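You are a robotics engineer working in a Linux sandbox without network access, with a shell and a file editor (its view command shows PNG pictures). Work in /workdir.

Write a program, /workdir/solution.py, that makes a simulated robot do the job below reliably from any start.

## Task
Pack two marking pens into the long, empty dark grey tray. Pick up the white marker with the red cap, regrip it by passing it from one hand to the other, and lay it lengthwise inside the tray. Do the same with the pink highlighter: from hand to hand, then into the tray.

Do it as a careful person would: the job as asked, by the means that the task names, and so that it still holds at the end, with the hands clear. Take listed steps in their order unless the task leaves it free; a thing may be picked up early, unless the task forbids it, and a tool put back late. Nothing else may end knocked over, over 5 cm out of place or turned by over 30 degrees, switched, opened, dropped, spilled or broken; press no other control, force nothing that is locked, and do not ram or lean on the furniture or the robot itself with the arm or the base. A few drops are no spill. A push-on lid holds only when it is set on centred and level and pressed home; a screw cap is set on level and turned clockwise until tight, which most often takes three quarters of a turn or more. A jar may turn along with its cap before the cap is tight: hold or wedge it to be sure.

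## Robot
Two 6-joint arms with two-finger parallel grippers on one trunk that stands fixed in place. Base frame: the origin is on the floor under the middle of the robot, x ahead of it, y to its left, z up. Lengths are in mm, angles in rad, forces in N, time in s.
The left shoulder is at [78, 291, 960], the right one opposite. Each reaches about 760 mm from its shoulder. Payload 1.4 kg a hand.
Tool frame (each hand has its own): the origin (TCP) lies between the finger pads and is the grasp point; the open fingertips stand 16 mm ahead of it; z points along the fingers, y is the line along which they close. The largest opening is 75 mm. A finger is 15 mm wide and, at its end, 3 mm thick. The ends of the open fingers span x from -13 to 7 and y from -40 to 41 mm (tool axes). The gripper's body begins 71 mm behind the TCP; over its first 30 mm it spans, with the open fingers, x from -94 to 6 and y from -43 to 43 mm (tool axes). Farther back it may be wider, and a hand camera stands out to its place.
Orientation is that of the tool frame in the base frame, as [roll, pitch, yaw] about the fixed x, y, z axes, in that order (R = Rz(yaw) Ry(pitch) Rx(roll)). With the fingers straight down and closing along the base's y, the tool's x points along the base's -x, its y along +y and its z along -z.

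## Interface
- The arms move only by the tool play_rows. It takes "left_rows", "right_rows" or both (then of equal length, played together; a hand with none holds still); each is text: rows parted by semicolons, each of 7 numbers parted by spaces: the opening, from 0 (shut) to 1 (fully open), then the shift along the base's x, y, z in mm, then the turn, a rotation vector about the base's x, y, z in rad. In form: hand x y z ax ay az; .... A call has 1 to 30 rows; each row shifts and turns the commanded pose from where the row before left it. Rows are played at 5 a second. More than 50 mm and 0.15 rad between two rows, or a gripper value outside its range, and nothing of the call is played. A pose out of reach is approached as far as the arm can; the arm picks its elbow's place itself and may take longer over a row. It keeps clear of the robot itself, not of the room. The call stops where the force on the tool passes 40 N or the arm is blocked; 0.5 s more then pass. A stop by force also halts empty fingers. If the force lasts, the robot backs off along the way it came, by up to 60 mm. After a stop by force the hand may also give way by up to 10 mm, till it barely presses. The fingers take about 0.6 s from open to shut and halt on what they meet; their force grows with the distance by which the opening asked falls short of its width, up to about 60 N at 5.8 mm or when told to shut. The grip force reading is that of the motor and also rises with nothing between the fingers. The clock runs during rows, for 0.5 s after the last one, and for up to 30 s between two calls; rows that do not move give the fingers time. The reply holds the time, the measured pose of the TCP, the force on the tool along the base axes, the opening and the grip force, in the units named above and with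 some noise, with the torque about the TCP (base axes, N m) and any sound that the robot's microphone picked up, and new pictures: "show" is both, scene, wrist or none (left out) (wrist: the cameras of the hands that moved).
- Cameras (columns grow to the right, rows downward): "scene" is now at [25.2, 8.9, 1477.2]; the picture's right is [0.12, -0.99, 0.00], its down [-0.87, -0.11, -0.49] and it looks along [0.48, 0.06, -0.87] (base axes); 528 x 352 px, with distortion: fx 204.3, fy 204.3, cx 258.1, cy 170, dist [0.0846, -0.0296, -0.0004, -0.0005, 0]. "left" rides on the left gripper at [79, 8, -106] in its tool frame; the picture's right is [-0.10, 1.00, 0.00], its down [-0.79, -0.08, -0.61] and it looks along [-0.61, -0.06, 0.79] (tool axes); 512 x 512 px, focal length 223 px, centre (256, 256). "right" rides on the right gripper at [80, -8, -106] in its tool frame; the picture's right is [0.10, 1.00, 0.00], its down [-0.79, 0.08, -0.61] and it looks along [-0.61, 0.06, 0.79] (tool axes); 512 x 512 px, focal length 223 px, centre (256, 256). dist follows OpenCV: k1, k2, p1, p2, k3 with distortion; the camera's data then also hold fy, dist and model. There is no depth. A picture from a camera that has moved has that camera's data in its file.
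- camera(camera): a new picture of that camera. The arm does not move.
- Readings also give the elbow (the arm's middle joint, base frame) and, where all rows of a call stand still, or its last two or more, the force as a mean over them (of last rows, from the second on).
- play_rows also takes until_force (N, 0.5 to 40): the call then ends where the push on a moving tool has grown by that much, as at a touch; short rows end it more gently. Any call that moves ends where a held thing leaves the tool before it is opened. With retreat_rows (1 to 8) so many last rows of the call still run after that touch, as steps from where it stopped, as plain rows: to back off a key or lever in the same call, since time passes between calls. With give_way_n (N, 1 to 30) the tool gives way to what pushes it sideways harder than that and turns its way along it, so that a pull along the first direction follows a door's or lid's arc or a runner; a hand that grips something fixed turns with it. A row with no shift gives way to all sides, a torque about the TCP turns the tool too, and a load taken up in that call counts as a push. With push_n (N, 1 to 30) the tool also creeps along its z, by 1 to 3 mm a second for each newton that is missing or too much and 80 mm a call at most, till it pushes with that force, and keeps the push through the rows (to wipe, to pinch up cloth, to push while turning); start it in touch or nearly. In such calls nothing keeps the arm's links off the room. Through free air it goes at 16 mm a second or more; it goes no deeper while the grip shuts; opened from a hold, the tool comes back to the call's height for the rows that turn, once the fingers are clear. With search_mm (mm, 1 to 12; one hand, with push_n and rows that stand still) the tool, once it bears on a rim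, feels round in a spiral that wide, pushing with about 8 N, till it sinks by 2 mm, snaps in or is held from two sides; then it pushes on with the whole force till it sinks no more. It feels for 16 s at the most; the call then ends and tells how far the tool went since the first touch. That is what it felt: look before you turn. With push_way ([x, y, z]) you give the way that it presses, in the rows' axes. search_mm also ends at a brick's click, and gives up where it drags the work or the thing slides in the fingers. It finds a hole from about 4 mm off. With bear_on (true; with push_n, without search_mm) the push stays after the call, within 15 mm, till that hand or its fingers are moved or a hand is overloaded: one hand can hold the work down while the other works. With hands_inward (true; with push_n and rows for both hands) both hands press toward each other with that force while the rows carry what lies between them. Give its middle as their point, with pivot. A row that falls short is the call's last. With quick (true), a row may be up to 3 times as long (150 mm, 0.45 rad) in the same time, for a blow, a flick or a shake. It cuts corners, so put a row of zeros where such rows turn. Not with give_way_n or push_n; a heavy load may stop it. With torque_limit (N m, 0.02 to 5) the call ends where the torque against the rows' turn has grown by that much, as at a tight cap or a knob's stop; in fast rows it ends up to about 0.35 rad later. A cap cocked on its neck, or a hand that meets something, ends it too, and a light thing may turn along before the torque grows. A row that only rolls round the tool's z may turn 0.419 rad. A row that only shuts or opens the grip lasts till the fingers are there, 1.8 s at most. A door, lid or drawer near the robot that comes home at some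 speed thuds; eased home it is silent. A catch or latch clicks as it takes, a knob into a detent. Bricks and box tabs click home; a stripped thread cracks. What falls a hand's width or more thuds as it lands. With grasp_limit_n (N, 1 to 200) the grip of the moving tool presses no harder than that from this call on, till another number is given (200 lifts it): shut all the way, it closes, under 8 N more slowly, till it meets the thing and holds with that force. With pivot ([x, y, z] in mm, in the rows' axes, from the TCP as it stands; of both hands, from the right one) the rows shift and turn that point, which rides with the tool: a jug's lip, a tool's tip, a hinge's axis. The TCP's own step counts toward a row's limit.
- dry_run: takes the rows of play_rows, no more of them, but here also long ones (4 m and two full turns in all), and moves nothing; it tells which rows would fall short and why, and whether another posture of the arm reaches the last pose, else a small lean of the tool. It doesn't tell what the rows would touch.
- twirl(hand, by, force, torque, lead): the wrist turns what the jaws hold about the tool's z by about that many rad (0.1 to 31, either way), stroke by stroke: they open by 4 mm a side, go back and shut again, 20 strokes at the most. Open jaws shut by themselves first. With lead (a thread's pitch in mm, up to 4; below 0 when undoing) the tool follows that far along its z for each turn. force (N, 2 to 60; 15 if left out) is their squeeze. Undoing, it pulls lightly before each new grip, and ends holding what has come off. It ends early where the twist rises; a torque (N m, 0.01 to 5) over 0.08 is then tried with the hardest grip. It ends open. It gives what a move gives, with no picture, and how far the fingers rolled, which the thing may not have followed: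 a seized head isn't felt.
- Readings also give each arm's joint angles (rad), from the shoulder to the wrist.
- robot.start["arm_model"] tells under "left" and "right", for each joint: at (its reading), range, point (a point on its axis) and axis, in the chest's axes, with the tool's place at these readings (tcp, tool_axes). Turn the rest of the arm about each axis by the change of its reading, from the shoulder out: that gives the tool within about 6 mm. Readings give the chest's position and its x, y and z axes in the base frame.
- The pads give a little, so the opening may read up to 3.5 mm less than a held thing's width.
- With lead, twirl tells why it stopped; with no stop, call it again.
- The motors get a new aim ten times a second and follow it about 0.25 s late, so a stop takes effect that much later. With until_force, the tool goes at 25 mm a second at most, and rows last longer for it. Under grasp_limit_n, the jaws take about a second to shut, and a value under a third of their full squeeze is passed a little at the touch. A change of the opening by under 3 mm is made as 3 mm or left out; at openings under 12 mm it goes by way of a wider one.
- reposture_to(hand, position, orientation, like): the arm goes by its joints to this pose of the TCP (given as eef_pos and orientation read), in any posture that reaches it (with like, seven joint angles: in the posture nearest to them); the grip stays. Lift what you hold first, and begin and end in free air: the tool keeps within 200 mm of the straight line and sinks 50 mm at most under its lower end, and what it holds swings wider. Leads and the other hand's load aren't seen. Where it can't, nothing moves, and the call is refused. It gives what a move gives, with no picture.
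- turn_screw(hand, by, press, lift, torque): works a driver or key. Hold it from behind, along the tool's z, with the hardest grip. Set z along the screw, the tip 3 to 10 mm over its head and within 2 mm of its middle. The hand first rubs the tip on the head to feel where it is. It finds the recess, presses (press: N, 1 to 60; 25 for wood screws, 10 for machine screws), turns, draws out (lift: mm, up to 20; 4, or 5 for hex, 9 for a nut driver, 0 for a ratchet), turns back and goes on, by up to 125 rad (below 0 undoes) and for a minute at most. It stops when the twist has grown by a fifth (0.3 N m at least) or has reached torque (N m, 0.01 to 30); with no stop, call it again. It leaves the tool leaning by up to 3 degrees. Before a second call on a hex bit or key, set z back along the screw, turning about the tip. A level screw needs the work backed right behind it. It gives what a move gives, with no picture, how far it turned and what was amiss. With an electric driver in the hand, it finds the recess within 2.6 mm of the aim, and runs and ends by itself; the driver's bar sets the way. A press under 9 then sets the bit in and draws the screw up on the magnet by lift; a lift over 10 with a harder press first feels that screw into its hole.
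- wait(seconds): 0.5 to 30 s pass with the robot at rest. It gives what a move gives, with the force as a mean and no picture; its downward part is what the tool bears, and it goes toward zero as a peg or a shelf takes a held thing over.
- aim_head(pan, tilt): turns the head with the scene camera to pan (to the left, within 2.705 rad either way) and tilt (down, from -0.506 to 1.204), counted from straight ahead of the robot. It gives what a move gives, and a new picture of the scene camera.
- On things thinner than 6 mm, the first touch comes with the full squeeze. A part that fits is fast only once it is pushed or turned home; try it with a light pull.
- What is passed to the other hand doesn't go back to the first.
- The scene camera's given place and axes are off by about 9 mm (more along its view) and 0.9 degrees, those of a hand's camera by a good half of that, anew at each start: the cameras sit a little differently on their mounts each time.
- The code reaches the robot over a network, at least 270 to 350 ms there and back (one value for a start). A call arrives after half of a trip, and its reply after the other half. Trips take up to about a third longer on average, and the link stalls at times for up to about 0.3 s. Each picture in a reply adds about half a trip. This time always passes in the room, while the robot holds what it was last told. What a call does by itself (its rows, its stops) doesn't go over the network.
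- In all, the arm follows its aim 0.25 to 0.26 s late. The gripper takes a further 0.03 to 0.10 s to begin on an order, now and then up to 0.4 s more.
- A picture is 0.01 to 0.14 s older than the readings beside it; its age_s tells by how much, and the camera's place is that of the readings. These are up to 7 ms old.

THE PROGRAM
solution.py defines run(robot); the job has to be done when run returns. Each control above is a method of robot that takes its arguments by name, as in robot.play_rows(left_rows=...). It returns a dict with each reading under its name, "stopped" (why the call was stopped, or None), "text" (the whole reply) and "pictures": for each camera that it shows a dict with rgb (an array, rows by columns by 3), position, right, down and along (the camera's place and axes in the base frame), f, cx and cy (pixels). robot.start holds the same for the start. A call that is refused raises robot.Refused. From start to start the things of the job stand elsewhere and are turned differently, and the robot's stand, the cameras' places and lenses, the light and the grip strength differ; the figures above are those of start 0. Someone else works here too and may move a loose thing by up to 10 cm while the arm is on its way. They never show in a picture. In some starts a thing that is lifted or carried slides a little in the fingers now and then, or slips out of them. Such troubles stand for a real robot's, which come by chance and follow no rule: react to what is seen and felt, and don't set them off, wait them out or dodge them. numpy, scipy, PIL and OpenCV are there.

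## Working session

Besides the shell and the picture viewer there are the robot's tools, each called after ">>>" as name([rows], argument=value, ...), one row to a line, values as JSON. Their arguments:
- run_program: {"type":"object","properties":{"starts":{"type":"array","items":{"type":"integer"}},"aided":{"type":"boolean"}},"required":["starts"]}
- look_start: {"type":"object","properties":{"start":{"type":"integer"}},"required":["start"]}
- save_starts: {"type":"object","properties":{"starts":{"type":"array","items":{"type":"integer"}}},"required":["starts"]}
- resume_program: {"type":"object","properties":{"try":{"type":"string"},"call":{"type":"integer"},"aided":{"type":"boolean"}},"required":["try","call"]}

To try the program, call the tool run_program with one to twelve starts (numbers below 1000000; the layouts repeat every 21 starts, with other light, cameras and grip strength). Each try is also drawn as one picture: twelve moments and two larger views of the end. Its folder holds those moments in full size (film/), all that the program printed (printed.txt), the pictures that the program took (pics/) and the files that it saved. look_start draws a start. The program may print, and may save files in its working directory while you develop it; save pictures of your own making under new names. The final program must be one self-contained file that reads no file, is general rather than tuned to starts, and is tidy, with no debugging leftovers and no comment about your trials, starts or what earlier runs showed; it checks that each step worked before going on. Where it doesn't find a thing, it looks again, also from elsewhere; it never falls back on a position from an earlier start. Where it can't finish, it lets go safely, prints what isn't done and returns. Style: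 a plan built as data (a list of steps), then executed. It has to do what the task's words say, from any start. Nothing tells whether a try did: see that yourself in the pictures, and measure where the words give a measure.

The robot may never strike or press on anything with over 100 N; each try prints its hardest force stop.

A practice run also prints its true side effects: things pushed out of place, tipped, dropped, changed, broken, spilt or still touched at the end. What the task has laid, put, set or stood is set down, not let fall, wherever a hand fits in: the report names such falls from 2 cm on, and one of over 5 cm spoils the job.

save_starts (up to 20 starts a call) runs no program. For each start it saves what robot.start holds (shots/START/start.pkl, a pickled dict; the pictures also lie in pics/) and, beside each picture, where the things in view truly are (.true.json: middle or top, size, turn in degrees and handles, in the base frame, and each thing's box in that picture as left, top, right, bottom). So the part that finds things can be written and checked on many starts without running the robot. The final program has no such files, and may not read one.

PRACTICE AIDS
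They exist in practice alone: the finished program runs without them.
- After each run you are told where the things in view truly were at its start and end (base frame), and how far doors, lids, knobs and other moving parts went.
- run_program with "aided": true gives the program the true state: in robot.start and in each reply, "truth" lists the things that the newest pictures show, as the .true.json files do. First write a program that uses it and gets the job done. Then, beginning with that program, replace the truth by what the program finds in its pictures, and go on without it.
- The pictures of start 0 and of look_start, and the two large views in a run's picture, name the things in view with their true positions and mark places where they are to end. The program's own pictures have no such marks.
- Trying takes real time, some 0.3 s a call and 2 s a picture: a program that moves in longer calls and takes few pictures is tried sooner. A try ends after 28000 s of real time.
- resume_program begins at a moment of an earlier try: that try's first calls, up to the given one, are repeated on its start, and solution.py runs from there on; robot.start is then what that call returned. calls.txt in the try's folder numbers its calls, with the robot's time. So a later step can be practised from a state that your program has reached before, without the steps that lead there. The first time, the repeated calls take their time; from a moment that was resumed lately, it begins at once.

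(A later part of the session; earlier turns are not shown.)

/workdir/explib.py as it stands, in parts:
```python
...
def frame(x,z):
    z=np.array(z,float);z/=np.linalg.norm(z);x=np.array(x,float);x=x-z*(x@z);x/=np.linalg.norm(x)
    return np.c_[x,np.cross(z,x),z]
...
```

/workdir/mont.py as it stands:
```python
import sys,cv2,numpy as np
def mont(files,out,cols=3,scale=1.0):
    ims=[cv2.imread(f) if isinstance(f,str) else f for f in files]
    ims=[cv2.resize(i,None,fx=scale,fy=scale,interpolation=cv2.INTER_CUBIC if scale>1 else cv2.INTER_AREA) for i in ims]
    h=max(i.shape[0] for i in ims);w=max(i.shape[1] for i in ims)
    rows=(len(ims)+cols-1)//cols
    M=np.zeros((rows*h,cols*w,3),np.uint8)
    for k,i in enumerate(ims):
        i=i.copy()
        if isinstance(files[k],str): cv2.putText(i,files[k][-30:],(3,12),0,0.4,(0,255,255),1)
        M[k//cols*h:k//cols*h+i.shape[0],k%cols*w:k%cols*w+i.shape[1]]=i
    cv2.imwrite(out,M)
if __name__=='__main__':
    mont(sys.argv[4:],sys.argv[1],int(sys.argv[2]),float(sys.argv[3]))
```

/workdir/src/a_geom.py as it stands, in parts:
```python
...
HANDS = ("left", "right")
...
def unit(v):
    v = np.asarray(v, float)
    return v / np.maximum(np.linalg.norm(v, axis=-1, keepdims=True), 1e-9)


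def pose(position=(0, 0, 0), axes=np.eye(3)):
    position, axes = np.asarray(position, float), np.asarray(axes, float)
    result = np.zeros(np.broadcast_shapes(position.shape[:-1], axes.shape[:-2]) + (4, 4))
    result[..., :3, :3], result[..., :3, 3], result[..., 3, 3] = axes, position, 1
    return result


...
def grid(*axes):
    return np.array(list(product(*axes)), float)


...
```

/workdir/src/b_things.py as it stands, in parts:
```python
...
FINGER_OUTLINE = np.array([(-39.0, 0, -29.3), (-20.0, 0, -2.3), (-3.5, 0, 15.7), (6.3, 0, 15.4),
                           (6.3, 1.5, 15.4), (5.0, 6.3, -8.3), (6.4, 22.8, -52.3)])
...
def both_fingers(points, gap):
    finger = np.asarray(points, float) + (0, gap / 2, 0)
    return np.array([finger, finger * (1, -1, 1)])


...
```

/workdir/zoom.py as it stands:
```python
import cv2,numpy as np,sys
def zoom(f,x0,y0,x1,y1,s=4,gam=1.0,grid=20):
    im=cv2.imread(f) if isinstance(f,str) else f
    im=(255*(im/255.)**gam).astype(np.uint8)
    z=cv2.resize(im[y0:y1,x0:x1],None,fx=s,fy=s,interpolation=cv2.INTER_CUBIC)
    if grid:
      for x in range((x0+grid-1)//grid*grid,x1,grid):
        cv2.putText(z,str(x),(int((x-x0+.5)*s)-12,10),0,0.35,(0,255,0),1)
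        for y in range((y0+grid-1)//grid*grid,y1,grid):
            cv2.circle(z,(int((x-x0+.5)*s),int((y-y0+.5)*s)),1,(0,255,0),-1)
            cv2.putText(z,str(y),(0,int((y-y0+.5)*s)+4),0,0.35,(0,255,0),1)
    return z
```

View /workdir/v/a.png

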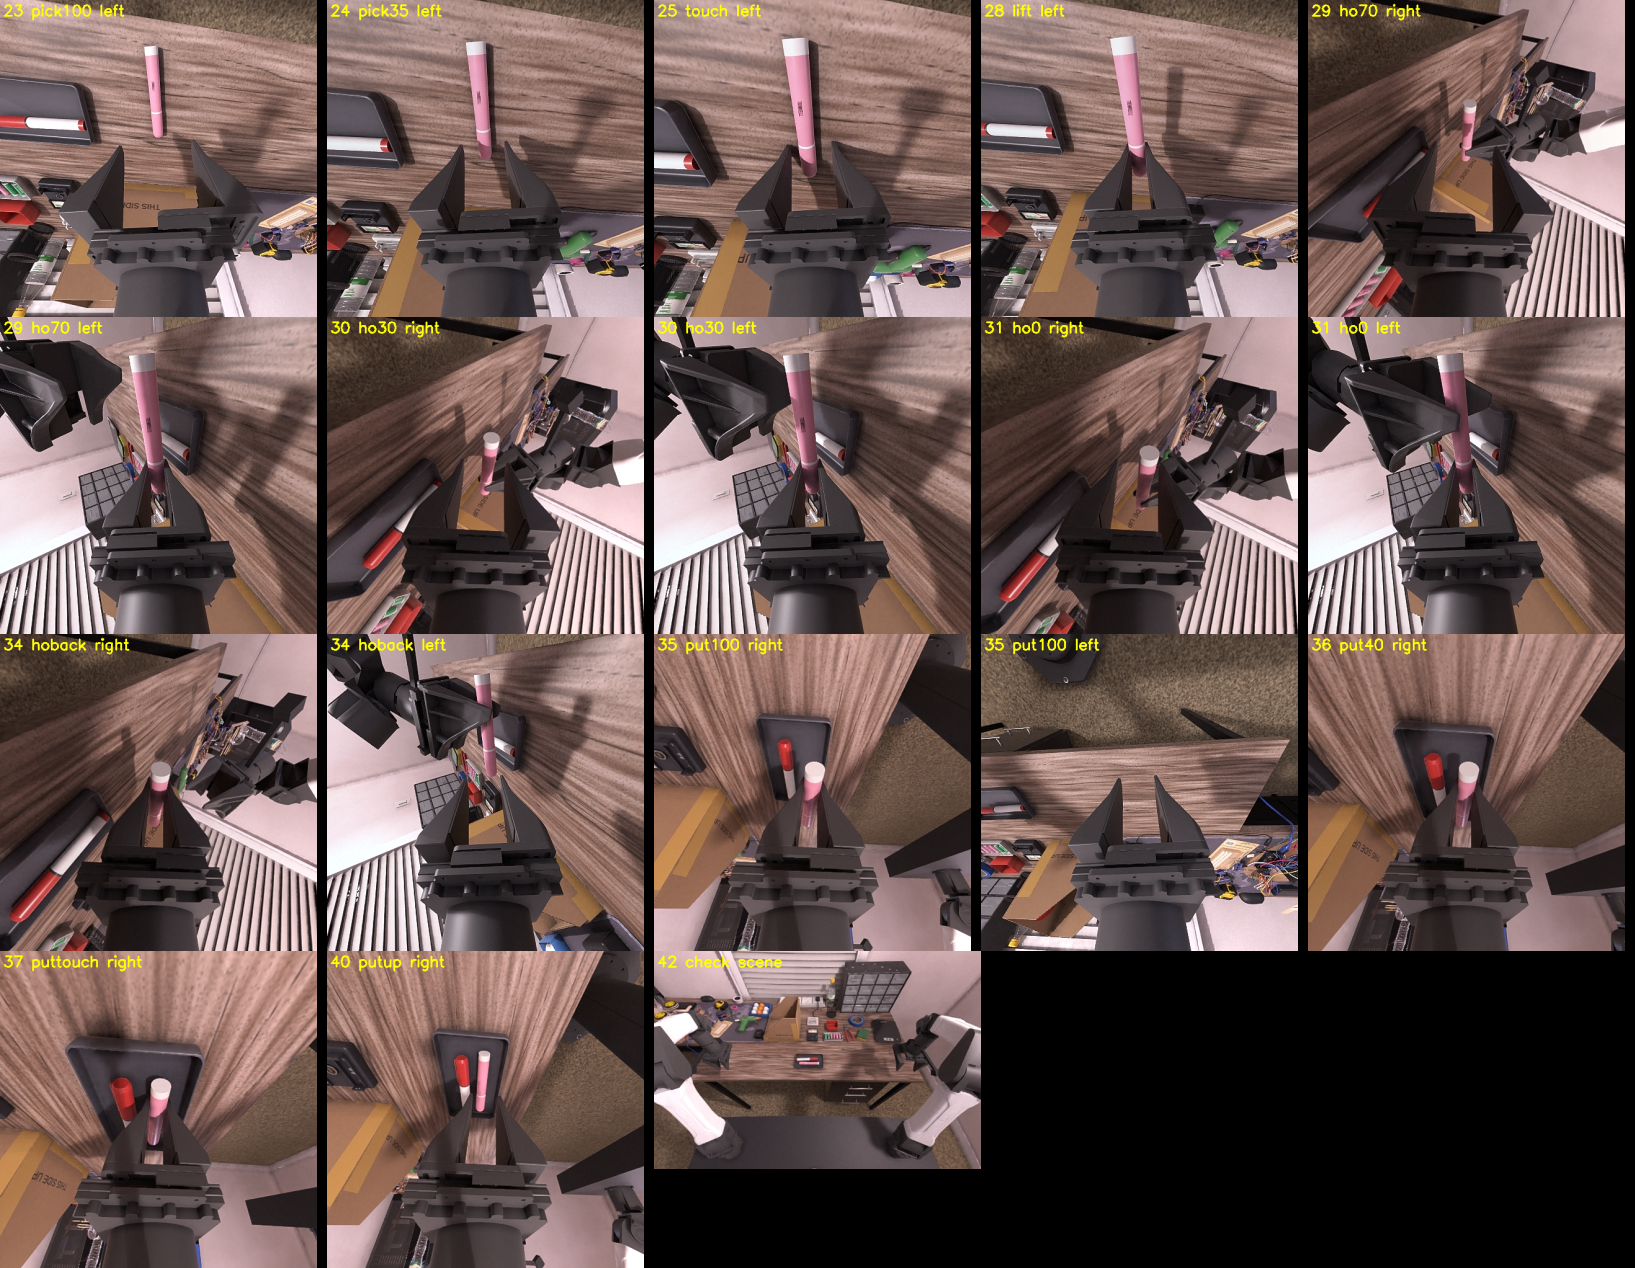

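```bash
cd /workdir && cat > src/c1_view.py <<'EOF'

# ---------------------------------------------------------------- pictures

def log_colours(rgb):
    """Red and blue against green, which shadows leave alone, and the brightness."""
    red, green, blue = cv2.split(np.log(cv2.GaussianBlur(rgb.astype(np.float32), (0, 0), 0.7) + 8))
    return cv2.merge([red - green, blue - green, green])


def sample(image, pixels):
    """The image's values at the pixels, zero outside it."""
    places = np.ascontiguousarray(pixels, np.float32).reshape(-1, pixels.shape[-2], 2)
    return cv2.remap(image, places, None, cv2.INTER_LINEAR).reshape(pixels.shape[:-1] + image.shape[2:])


def stated_frame(picture):
    return pose(picture["position"], np.transpose([picture[k] for k in ("right", "down", "along")]))


class View:
    """A picture with the pose of its camera."""

    def __init__(self, picture, frame):
        self.rgb, self.frame = np.asarray(picture["rgb"]), frame
        self.focal = np.array([picture["f"], picture.get("fy", picture["f"])])
        self.centre = np.array([picture["cx"], picture["cy"]]) - 0.5
        self.distortion = picture.get("dist", (0, 0))[:2]
        self.clear = np.ones(self.rgb.shape[:2], np.float32)

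    def project(self, points):
        local = (points - self.frame[:3, 3]) @ self.frame[:3, :3]
        flat = local[..., :2] / np.maximum(local[..., 2:], 1.0)
        square = np.minimum((flat ** 2).sum(-1, keepdims=True), 3.0)
        k1, k2 = self.distortion
        return flat * (1 + k1 * square + k2 * square ** 2) * self.focal + self.centre


def maximise(score, spread, start=0.0, rounds=8, count=300):
    """Parameters with the highest score, by a search that narrows round its best draws."""
    random = np.random.default_rng(0)
    spread = np.asarray(spread, float)
    draws = start + random.normal(size=(4 * count, len(spread))) * spread
    draws[0] = start
    for _ in range(rounds):
        best = draws[np.argsort(-score(draws))[:count // 10]]
        first, second, third = best[random.integers(len(best), size=(3, count))]
        draws = np.vstack([best, first + 0.6 * (second - third) + random.normal(size=first.shape) * spread / 50])
    return best[0]


def mount_shift(views, gaps):
    """How far a hand's camera sits from its stated place, from views of the open fingers."""
    share = (np.arange(10)[:, None, None] + 0.5) / 10
    edges = np.diff(FINGER_OUTLINE, axis=0)
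    points = (FINGER_OUTLINE[:-1] + share * edges).reshape(-1, 3)
    onward = points + np.tile(unit(edges), (10, 1))

    def contrast(shifts, width):
        total = 0
        for view, gap in zip(views, gaps):
            outline = both_fingers(points, gap)
            along = unit(view.project(both_fingers(onward, gap)) - view.project(outline))
            outward = (along[..., ::-1] * [[[1, -1]], [[-1, 1]]]).reshape(-1, 2) * width
            pixels = view.project(outline.reshape(-1, 3) - (shifts @ view.frame[:3, :3].T)[:, None])
            light = cv2.GaussianBlur(np.log(view.rgb[..., 0] + np.float32(25)), (0, 0), width / 2)
            total += np.tanh((sample(light, pixels + outward) - sample(light, pixels - outward)) / 0.6).mean(1)
        return total / len(views)

    shift = maximise(lambda s: contrast(s, 4.0), (6, 6, 14), count=600)
    shift = maximise(lambda s: contrast(s, 1.2), (1, 1, 3), shift)
    return views[0].frame[:3, :3] @ shift, contrast(shift[None], 1.2)[0]
EOF
cat > lib.py <<'EOF'
import glob,pickle,time,sys,os
for _f in sorted(glob.glob('src/[abc]*.py')): exec(compile(open(_f).read(),_f,'exec'))
from mont import mont
from zoom import zoom
np.set_printoptions(precision=1,suppress=True,linewidth=220)
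def tool(r,h): return pose(r[h+'_eef_pos'],Rotation.from_euler('xyz',r[h+'_orientation']).as_matrix())
def load(run): return pickle.load(open(f'runs/{run}/log.pkl','rb'))
RUNS=[f.split('/')[1] for f in sorted(glob.glob('runs/00[56]*/log.pkl'))]
def toolview(r,h):
    p=r['pictures'][h];return View(p,np.linalg.inv(tool(r,h))@stated_frame(p))
EOF
cat > u1.py <<'EOF'
from lib import *
M={}
for run in RUNS:
    L=load(run)
    for h in HANDS:
        o=f'{run:12} {h[0]}'
        sel=lambda tags:[e['reply'] for e in L if e['tag'] in tags and h in e['reply'].get('pictures',{})]
        for tags in (['start'],['park'],['start','park'],['pick100'],['pick35'],['start','park','pick100','pick35']):
            rs=sel(tags)
            if not rs: continue
            t=time.time();s,q=mount_shift([toolview(r,h) for r in rs],[r[h+'_finger_gap'] for r in rs])
            o+=' | %5.1f %5.1f %5.1f %.2f'%(*(s@toolview(rs[0],h).frame[:3,:3]),q)
        M[run,h]=s
        print(o,'%.2f'%(time.time()-t))
pickle.dump(M,open('mounts.pkl','wb'))
EOF
python3 u1.py
```

```text
005_start0   l |   4.4   3.4  -5.3 0.63 |   4.3   3.1  -5.3 0.73 |   4.3   3.3  -5.3 0.67 |   3.8   3.4  -4.7 0.58 |   3.5   2.6  -2.0 0.60 |   4.0   3.2  -4.7 0.59 0.48
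005_start0   r |   2.4  -1.9   7.2 0.60 |   2.7  -2.0   7.5 0.57 |   2.5  -1.9   7.2 0.58 |   2.5  -1.9   7.4 0.48 |   2.2  -2.2  10.5 0.46 |   2.5  -2.0   7.5 0.51 0.47
005_start2   l |  -3.0   0.1   7.2 0.59 |  -2.8   0.2   7.5 0.64 |  -2.8   0.2   7.3 0.61 |  -3.1   0.7   7.7 0.82 |  -3.2   0.6   9.1 0.78 |  -3.0   0.4   7.8 0.67 0.59
005_start2   r |  -4.5  -6.5  -2.1 0.61 |  -4.2  -6.4  -2.1 0.61 |  -4.4  -6.4  -2.1 0.60 |  -4.2  -6.8  -2.3 0.36 |  -4.3  -6.8   1.1 0.41 |  -4.4  -6.5  -1.8 0.48 0.49
006_start1   l |   0.6   1.5  -6.5 0.57 |   0.4   1.4  -5.8 0.66 |   0.5   1.3  -5.9 0.61 |  -0.1   0.9  -6.6 0.51 |  -0.0   0.3  -4.0 0.51 |   0.2   1.1  -6.2 0.54 0.47
006_start1   r |  -4.2  -2.4  -3.9 0.59 |  -3.8  -2.4  -4.2 0.64 |  -4.0  -2.4  -4.2 0.60 |  -3.5  -2.6  -3.2 0.44 |  -3.6  -2.7  -2.7 0.53 |  -3.8  -2.5  -3.8 0.53 0.49
006_start10  l |  -2.1  -2.8   8.2 0.59 |  -2.0  -2.7   8.1 0.64 |  -2.1  -2.8   8.2 0.61 |  -1.8  -3.0   8.0 0.66 |  -1.8  -3.6  10.1 0.67 |  -1.9  -2.9   8.3 0.61 0.67
006_start10  r |   4.5   1.8   1.3 0.57 |   4.2   1.8   1.5 0.59 |   4.3   1.8   1.5 0.58 |   4.3   2.1   2.2 0.54 |   4.5   1.3   5.7 0.46 |   4.4   1.8   1.9 0.51 0.66
006_start12  l |  -4.1   2.0  -5.5 0.57 |  -3.9   2.1  -5.2 0.67 |  -4.0   2.0  -5.3 0.61 |  -4.0   2.0  -5.3 0.61 0.32
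006_start12  r |   1.6  -5.9  16.4 0.49 |   1.4  -5.4  16.0 0.60 |   1.5  -5.6  16.0 0.53 |   1.4  -6.1  15.8 0.76 |   1.3  -6.3  18.6 0.63 |   1.5  -5.9  16.2 0.58 0.66
006_start15  l |   1.8   4.4  -4.2 0.59 |   1.9   3.6  -3.1 0.64 |   1.9   3.8  -3.4 0.61 |   1.7   3.9  -4.2 0.62 |   1.6   3.3  -0.4 0.53 |   1.8   3.7  -3.1 0.58 0.66
006_start15  r |  -4.0 -21.4   9.1 0.26 |  -5.0  -3.9   6.0 0.60 |  -5.0  -4.3   6.6 0.42 |  -5.0  -4.9   6.0 0.47 |  -4.7  -5.3   9.6 0.36 |  -4.9  -4.8   6.9 0.39 0.66
006_start17  l |  -2.2  -0.1  10.2 0.46 |  -2.6   0.2   9.7 0.62 |  -2.5   0.1   9.6 0.53 |  -1.4  -0.4   9.5 0.44 |  -1.8  -0.6  11.8 0.40 |  -2.1  -0.1   9.6 0.41 0.63
006_start17  r |   3.3  -2.5 -14.5 0.42 |  -0.2  -3.2  -1.1 0.55 |  -0.3  -3.5  -0.7 0.46 |  -0.6  -3.6  -0.1 0.51 |  -0.4  -3.8   3.2 0.47 |  -0.4  -3.5  -0.1 0.45 0.56
006_start3   l |   3.1  -2.3   5.6 0.58 |   3.4  -2.6   5.8 0.62 |   3.2  -2.5   5.9 0.59 |   3.6  -2.4   5.9 0.69 |   3.6  -3.0   8.3 0.75 |   3.4  -2.6   6.1 0.63 0.47
006_start3   r |  -0.0   0.9   0.6 0.44 |   0.0   1.4   0.0 0.45 |  -0.0   1.0   0.5 0.44 |  -0.8   1.7   0.4 0.67 |  -0.8   1.2   3.2 0.62 |  -0.5   1.3   1.4 0.52 0.47
006_start4   l |   1.4   0.7  -2.9 0.64 |   1.5   0.6  -3.0 0.69 |   1.5   0.6  -2.9 0.67 |   1.5   0.6  -2.2 0.49 |   1.3   0.4   0.4 0.58 |   1.5   0.6  -2.5 0.58 0.45
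006_start4   r |   0.3  -0.8  -0.4 0.61 |   0.5  -0.3  -1.2 0.62 |   0.4  -0.7  -0.5 0.60 |   0.7  -0.4  -0.8 0.59 |   0.2  -0.9   1.4 0.54 |   0.4  -0.7  -0.3 0.57 0.47
006_start5   l |   4.4   4.8   3.4 0.67 |   4.1   4.3   3.5 0.68 |   4.2   4.6   3.4 0.66 |   4.3   4.7   3.2 0.64 |   3.9   4.3   5.9 0.59 |   4.2   4.7   3.6 0.63 0.48
006_start5   r |  -2.4 -17.5   3.6 0.25 |  -3.8   3.0   0.6 0.62 |  -3.7   3.7  -0.6 0.46 |  -3.8   2.8   1.0 0.44 |  -3.5   2.6   2.7 0.50 |  -3.7   3.0   0.8 0.44 0.63
006_start6   l |  -1.9   1.2  -3.9 0.37 |  -2.2  -0.6  -1.4 0.60 |  -2.2  -0.7  -1.5 0.46 |  -2.1  -0.2  -2.0 0.64 |  -2.1  -0.5   0.6 0.69 |  -2.1  -0.3  -1.5 0.60 1.21
006_start6   r |  -3.1   2.4  -0.1 0.52 |  -3.0   3.6  -2.5 0.48 |  -3.0   2.4  -0.5 0.49 |  -2.6   3.0  -0.9 0.62 |  -2.6   2.5   2.1 0.54 |  -2.8   2.8  -0.7 0.50 0.62
006_start7   l |   4.7   1.9   0.2 0.62 |   4.9   1.3   1.3 0.72 |   4.8   1.5   0.8 0.66 |   4.5   0.6   1.2 0.57 |   4.2   0.8   2.9 0.76 |   4.5   1.2   1.2 0.63 0.68
006_start7   r |  -1.9 -20.7  -1.5 0.25 |  -3.0   0.0  -4.3 0.60 |  -3.1  -0.3  -3.7 0.41 |  -2.2  -0.2  -4.7 0.33 |  -2.3  -0.5  -2.3 0.49 |  -2.7  -0.3  -3.8 0.38 0.51
006_start8   l |   1.7  -6.6  -2.7 0.59 |   1.8  -7.1  -2.3 0.62 |   1.7  -6.8  -2.7 0.60 |   1.9  -7.7  -1.1 0.51 |   8.4  -6.2 -40.1 0.33 |   1.8  -7.2  -1.9 0.50 0.60
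006_start8   r |   0.5  -7.0   3.5 0.63 |   0.6  -7.0   3.5 0.56 |   0.5  -7.0   3.5 0.59 |   1.1  -6.6   3.8 0.70 |   1.3  -7.2   5.8 0.72 |   0.9  -6.8   3.7 0.60 0.47
006_start9   l |  -0.1   2.6  -3.2 0.69 |  -0.0   2.4  -3.1 0.69 |  -0.1   2.5  -3.1 0.68 |   0.1   2.9  -2.8 0.57 |  -0.3   2.1  -0.2 0.47 |  -0.1   2.6  -2.9 0.59 0.62
006_start9   r |  -2.9   0.6  -1.5 0.55 |  -2.8   1.1  -2.4 0.58 |  -2.9   0.9  -1.9 0.57 |  -3.1   0.8  -1.1 0.42 |  -6.0   3.8 -16.9 0.48 |  -2.9   0.8  -1.3 0.48 0.48
```

```bash
cd /workdir && cat > u2.py <<'EOF'
from lib import *
M={}
ims=[]
for run in RUNS:
    L=load(run)
    for h in HANDS:
        r=L[1]['reply'];M[run,h]=mount_shift([toolview(r,h)],[r[h+'_finger_gap']])[0]
    for e in L:
        if e['tag']=='touch':
            for h,p in e['reply']['pictures'].items():
                ims.append(p['rgb'][10:340,200:320,::-1].copy())
pickle.dump(M,open('mounts.pkl','wb'))
mont(ims,'v/a.png',10,1.4)
EOF
python3 u2.py
```

```text
(no output)
```

View /workdir/v/a.png

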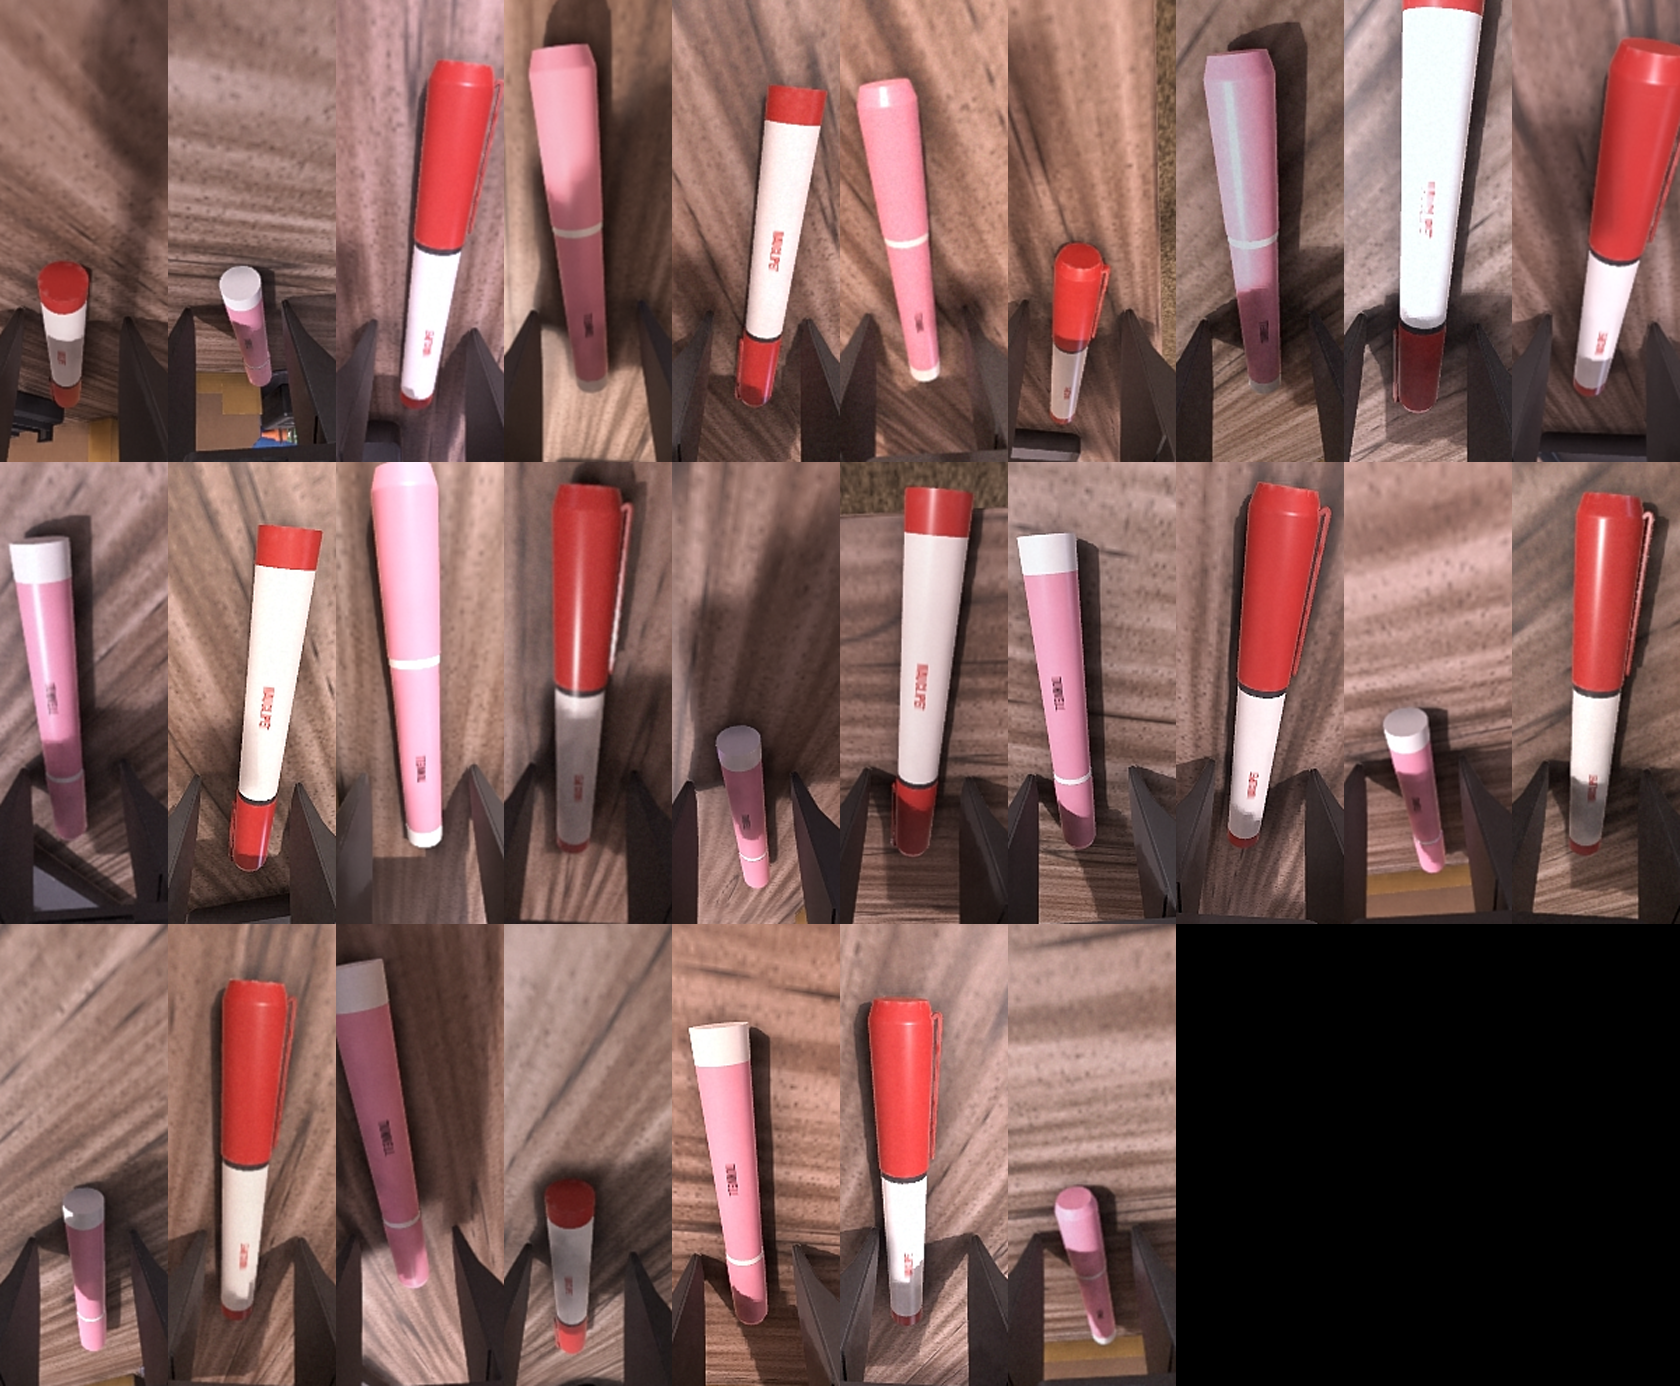

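```bash
cd /workdir && cat > u3.py <<'EOF'
from lib import *
import matplotlib
EOF
python3 u3.py; cat > u3.py <<'EOF'
from lib import *
# per-picture wood and gripper-body colours
M=pickle.load(open('mounts.pkl','rb'))
G=np.c_[grid(np.arange(420,600,6),np.arange(-400,400,6)),np.full(30*134,750.)]
for run in RUNS[:7]:
    L=load(run)
    for h in ['left','right','scene']:
        o=[];
        for e in L:
            r=e['reply'];p=r.get('pictures',{}).get(h)
            if p is None: continue
            v=View(p,stated_frame(p));uv=v.project(G);ok=(uv>2).all(1)&(uv[:,0]<510)&(uv[:,1]<(230 if h!='scene' else 350))
            if ok.sum()<200: continue
            F=log_colours(v.rgb);o.append(np.r_[np.median(sample(F,uv[ok]),0),np.median(F[450:500,220:290].reshape(-1,3),0) if h!='scene' else [0,0,0]])
        o=np.array(o)*100
        print(run,h[0],len(o),np.median(o,0),'sd',o.std(0))
EOF
python3 u3.py
```

```text
005_start0 l 21 [ 22.8  -5.  475.8  10.8   4.7 381.3] sd [ 3.2  3.5 23.2  2.   0.6 15. ]
005_start0 r 20 [ 26.7  -7.3 460.   15.8   3.1 359.3] sd [ 1.8  3.3 19.5  1.3  1.1 11. ]
005_start0 s 4 [ 24.1  -3.9 464.8   0.    0.    0. ] sd [0.7 0.4 2.8 0.  0.  0. ]
005_start2 l 21 [ 26.5 -13.4 477.9  13.8  -3.3 399.6] sd [ 4.5  4.2 28.6  0.8  4.6 19.1]
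005_start2 r 20 [ 26.9  -0.3 470.   16.5  10.1 378.5] sd [ 2.1  3.  31.5  1.6  1.8 30.7]
005_start2 s 4 [ 32.4 -15.8 462.9   0.    0.    0. ] sd [0.3 0.3 4.  0.  0.  0. ]
006_start1 l 17 [ 31.5 -14.1 473.9  17.9  -3.  409.1] sd [ 1.6  4.4 27.8  0.7  0.9 23.7]
006_start1 r 16 [ 28.   -9.6 473.2  15.5   1.8 383.8] sd [ 3.8  3.5 22.1  1.3  1.4 27.4]
006_start1 s 4 [ 32.6 -14.2 454.2   0.    0.    0. ] sd [0.6 0.5 5.9 0.  0.  0. ]
006_start10 l 17 [ 20.5  -5.9 457.4  10.2   2.2 365.2] sd [ 4.   4.  35.9  0.5  3.2 30.8]
006_start10 r 16 [ 30.5 -12.7 481.2  17.9  -2.3 413.5] sd [ 1.3  1.2 15.6  0.9  1.8 23.1]
006_start10 s 4 [ 26.7 -11.2 485.1   0.    0.    0. ] sd [0.7 0.7 3.5 0.  0.  0. ]
006_start12 l 4 [ 25.2  -4.7 465.5   8.9   6.2 446.1] sd [0.4 0.4 3.9 0.3 0.1 7.1]
006_start12 r 8 [ 17.3  -2.9 479.9   6.4   7.7 387.2] sd [ 3.7  3.7 39.2  2.2  1.2 19.6]
006_start12 s 2 [ 25.4  -7.2 454.    0.    0.    0. ] sd [ 0.9  0.9 21.4  0.   0.   0. ]
006_start15 l 17 [ 23.8  -3.5 451.1  10.1   7.3 405.6] sd [ 2.4  3.8 21.7  2.7  1.5 28.5]
006_start15 r 16 [ 24.7  -4.9 456.   13.9   5.9 355.8] sd [ 2.3  2.8 34.1  1.2  0.9 21.9]
006_start15 s 4 [ 21.5  -3.8 455.8   0.    0.    0. ] sd [0.6 0.4 4.9 0.  0.  0. ]
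006_start17 l 17 [ 21.6  -8.8 483.4   9.3   2.3 383.1] sd [ 3.4  4.4 33.3  1.8  2.  34.6]
006_start17 r 17 [ 24.1 -12.1 490.8  12.   -1.1 431.8] sd [ 3.3  3.2 21.6  1.5  1.7 29.1]
006_start17 s 4 [ 19.8  -8.7 470.7   0.    0.    0. ] sd [ 2.8  2.8 13.   0.   0.   0. ]Traceback (most recent call last):
  File "/workdir/u3.py", line 2, in <module>
    import matplotlib
ModuleNotFoundError: No module named 'matplotlib'
```

```bash
cd /workdir && cat > u4.py <<'EOF'
from lib import *
M=pickle.load(open('mounts.pkl','rb'))
G=np.c_[grid(np.arange(420,600,6),np.arange(-500,500,6)),np.full(30*167,750.)]
ims=[]
for a in sys.argv[1:]:
    run,ids=a.split(':');L=load(run)
    for k in ids.split(','):
        h={'l':'left','r':'right'}[k[-1]];p=L[1]['reply']['pictures'][h]
        v=View(p,stated_frame(p));uv=v.project(G);ok=(uv>2).all(1)&(uv[:,0]<510)&(uv[:,1]<230)
        w=np.median(sample(log_colours(v.rgb),uv[ok]),0)
        rgb=L[int(k[:-1])]['reply']['pictures'][h]['rgb'][100:360,130:390];F=log_colours(rgb)-w
        ims+=[rgb[...,::-1]]+[cv2.applyColorMap(np.clip(128+F[...,k]*g,0,255).astype(np.uint8),cv2.COLORMAP_JET) for k,g in [(0,256),(1,400)]]
mont(ims,'v/a.png',6,1.08)
EOF
python3 u4.py 006_start3:10l,30r 006_start4:10l,30r 006_start7:10l,30r 006_start15:10l,30r 006_start17:10l,30r
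```

```text
(no output)
```

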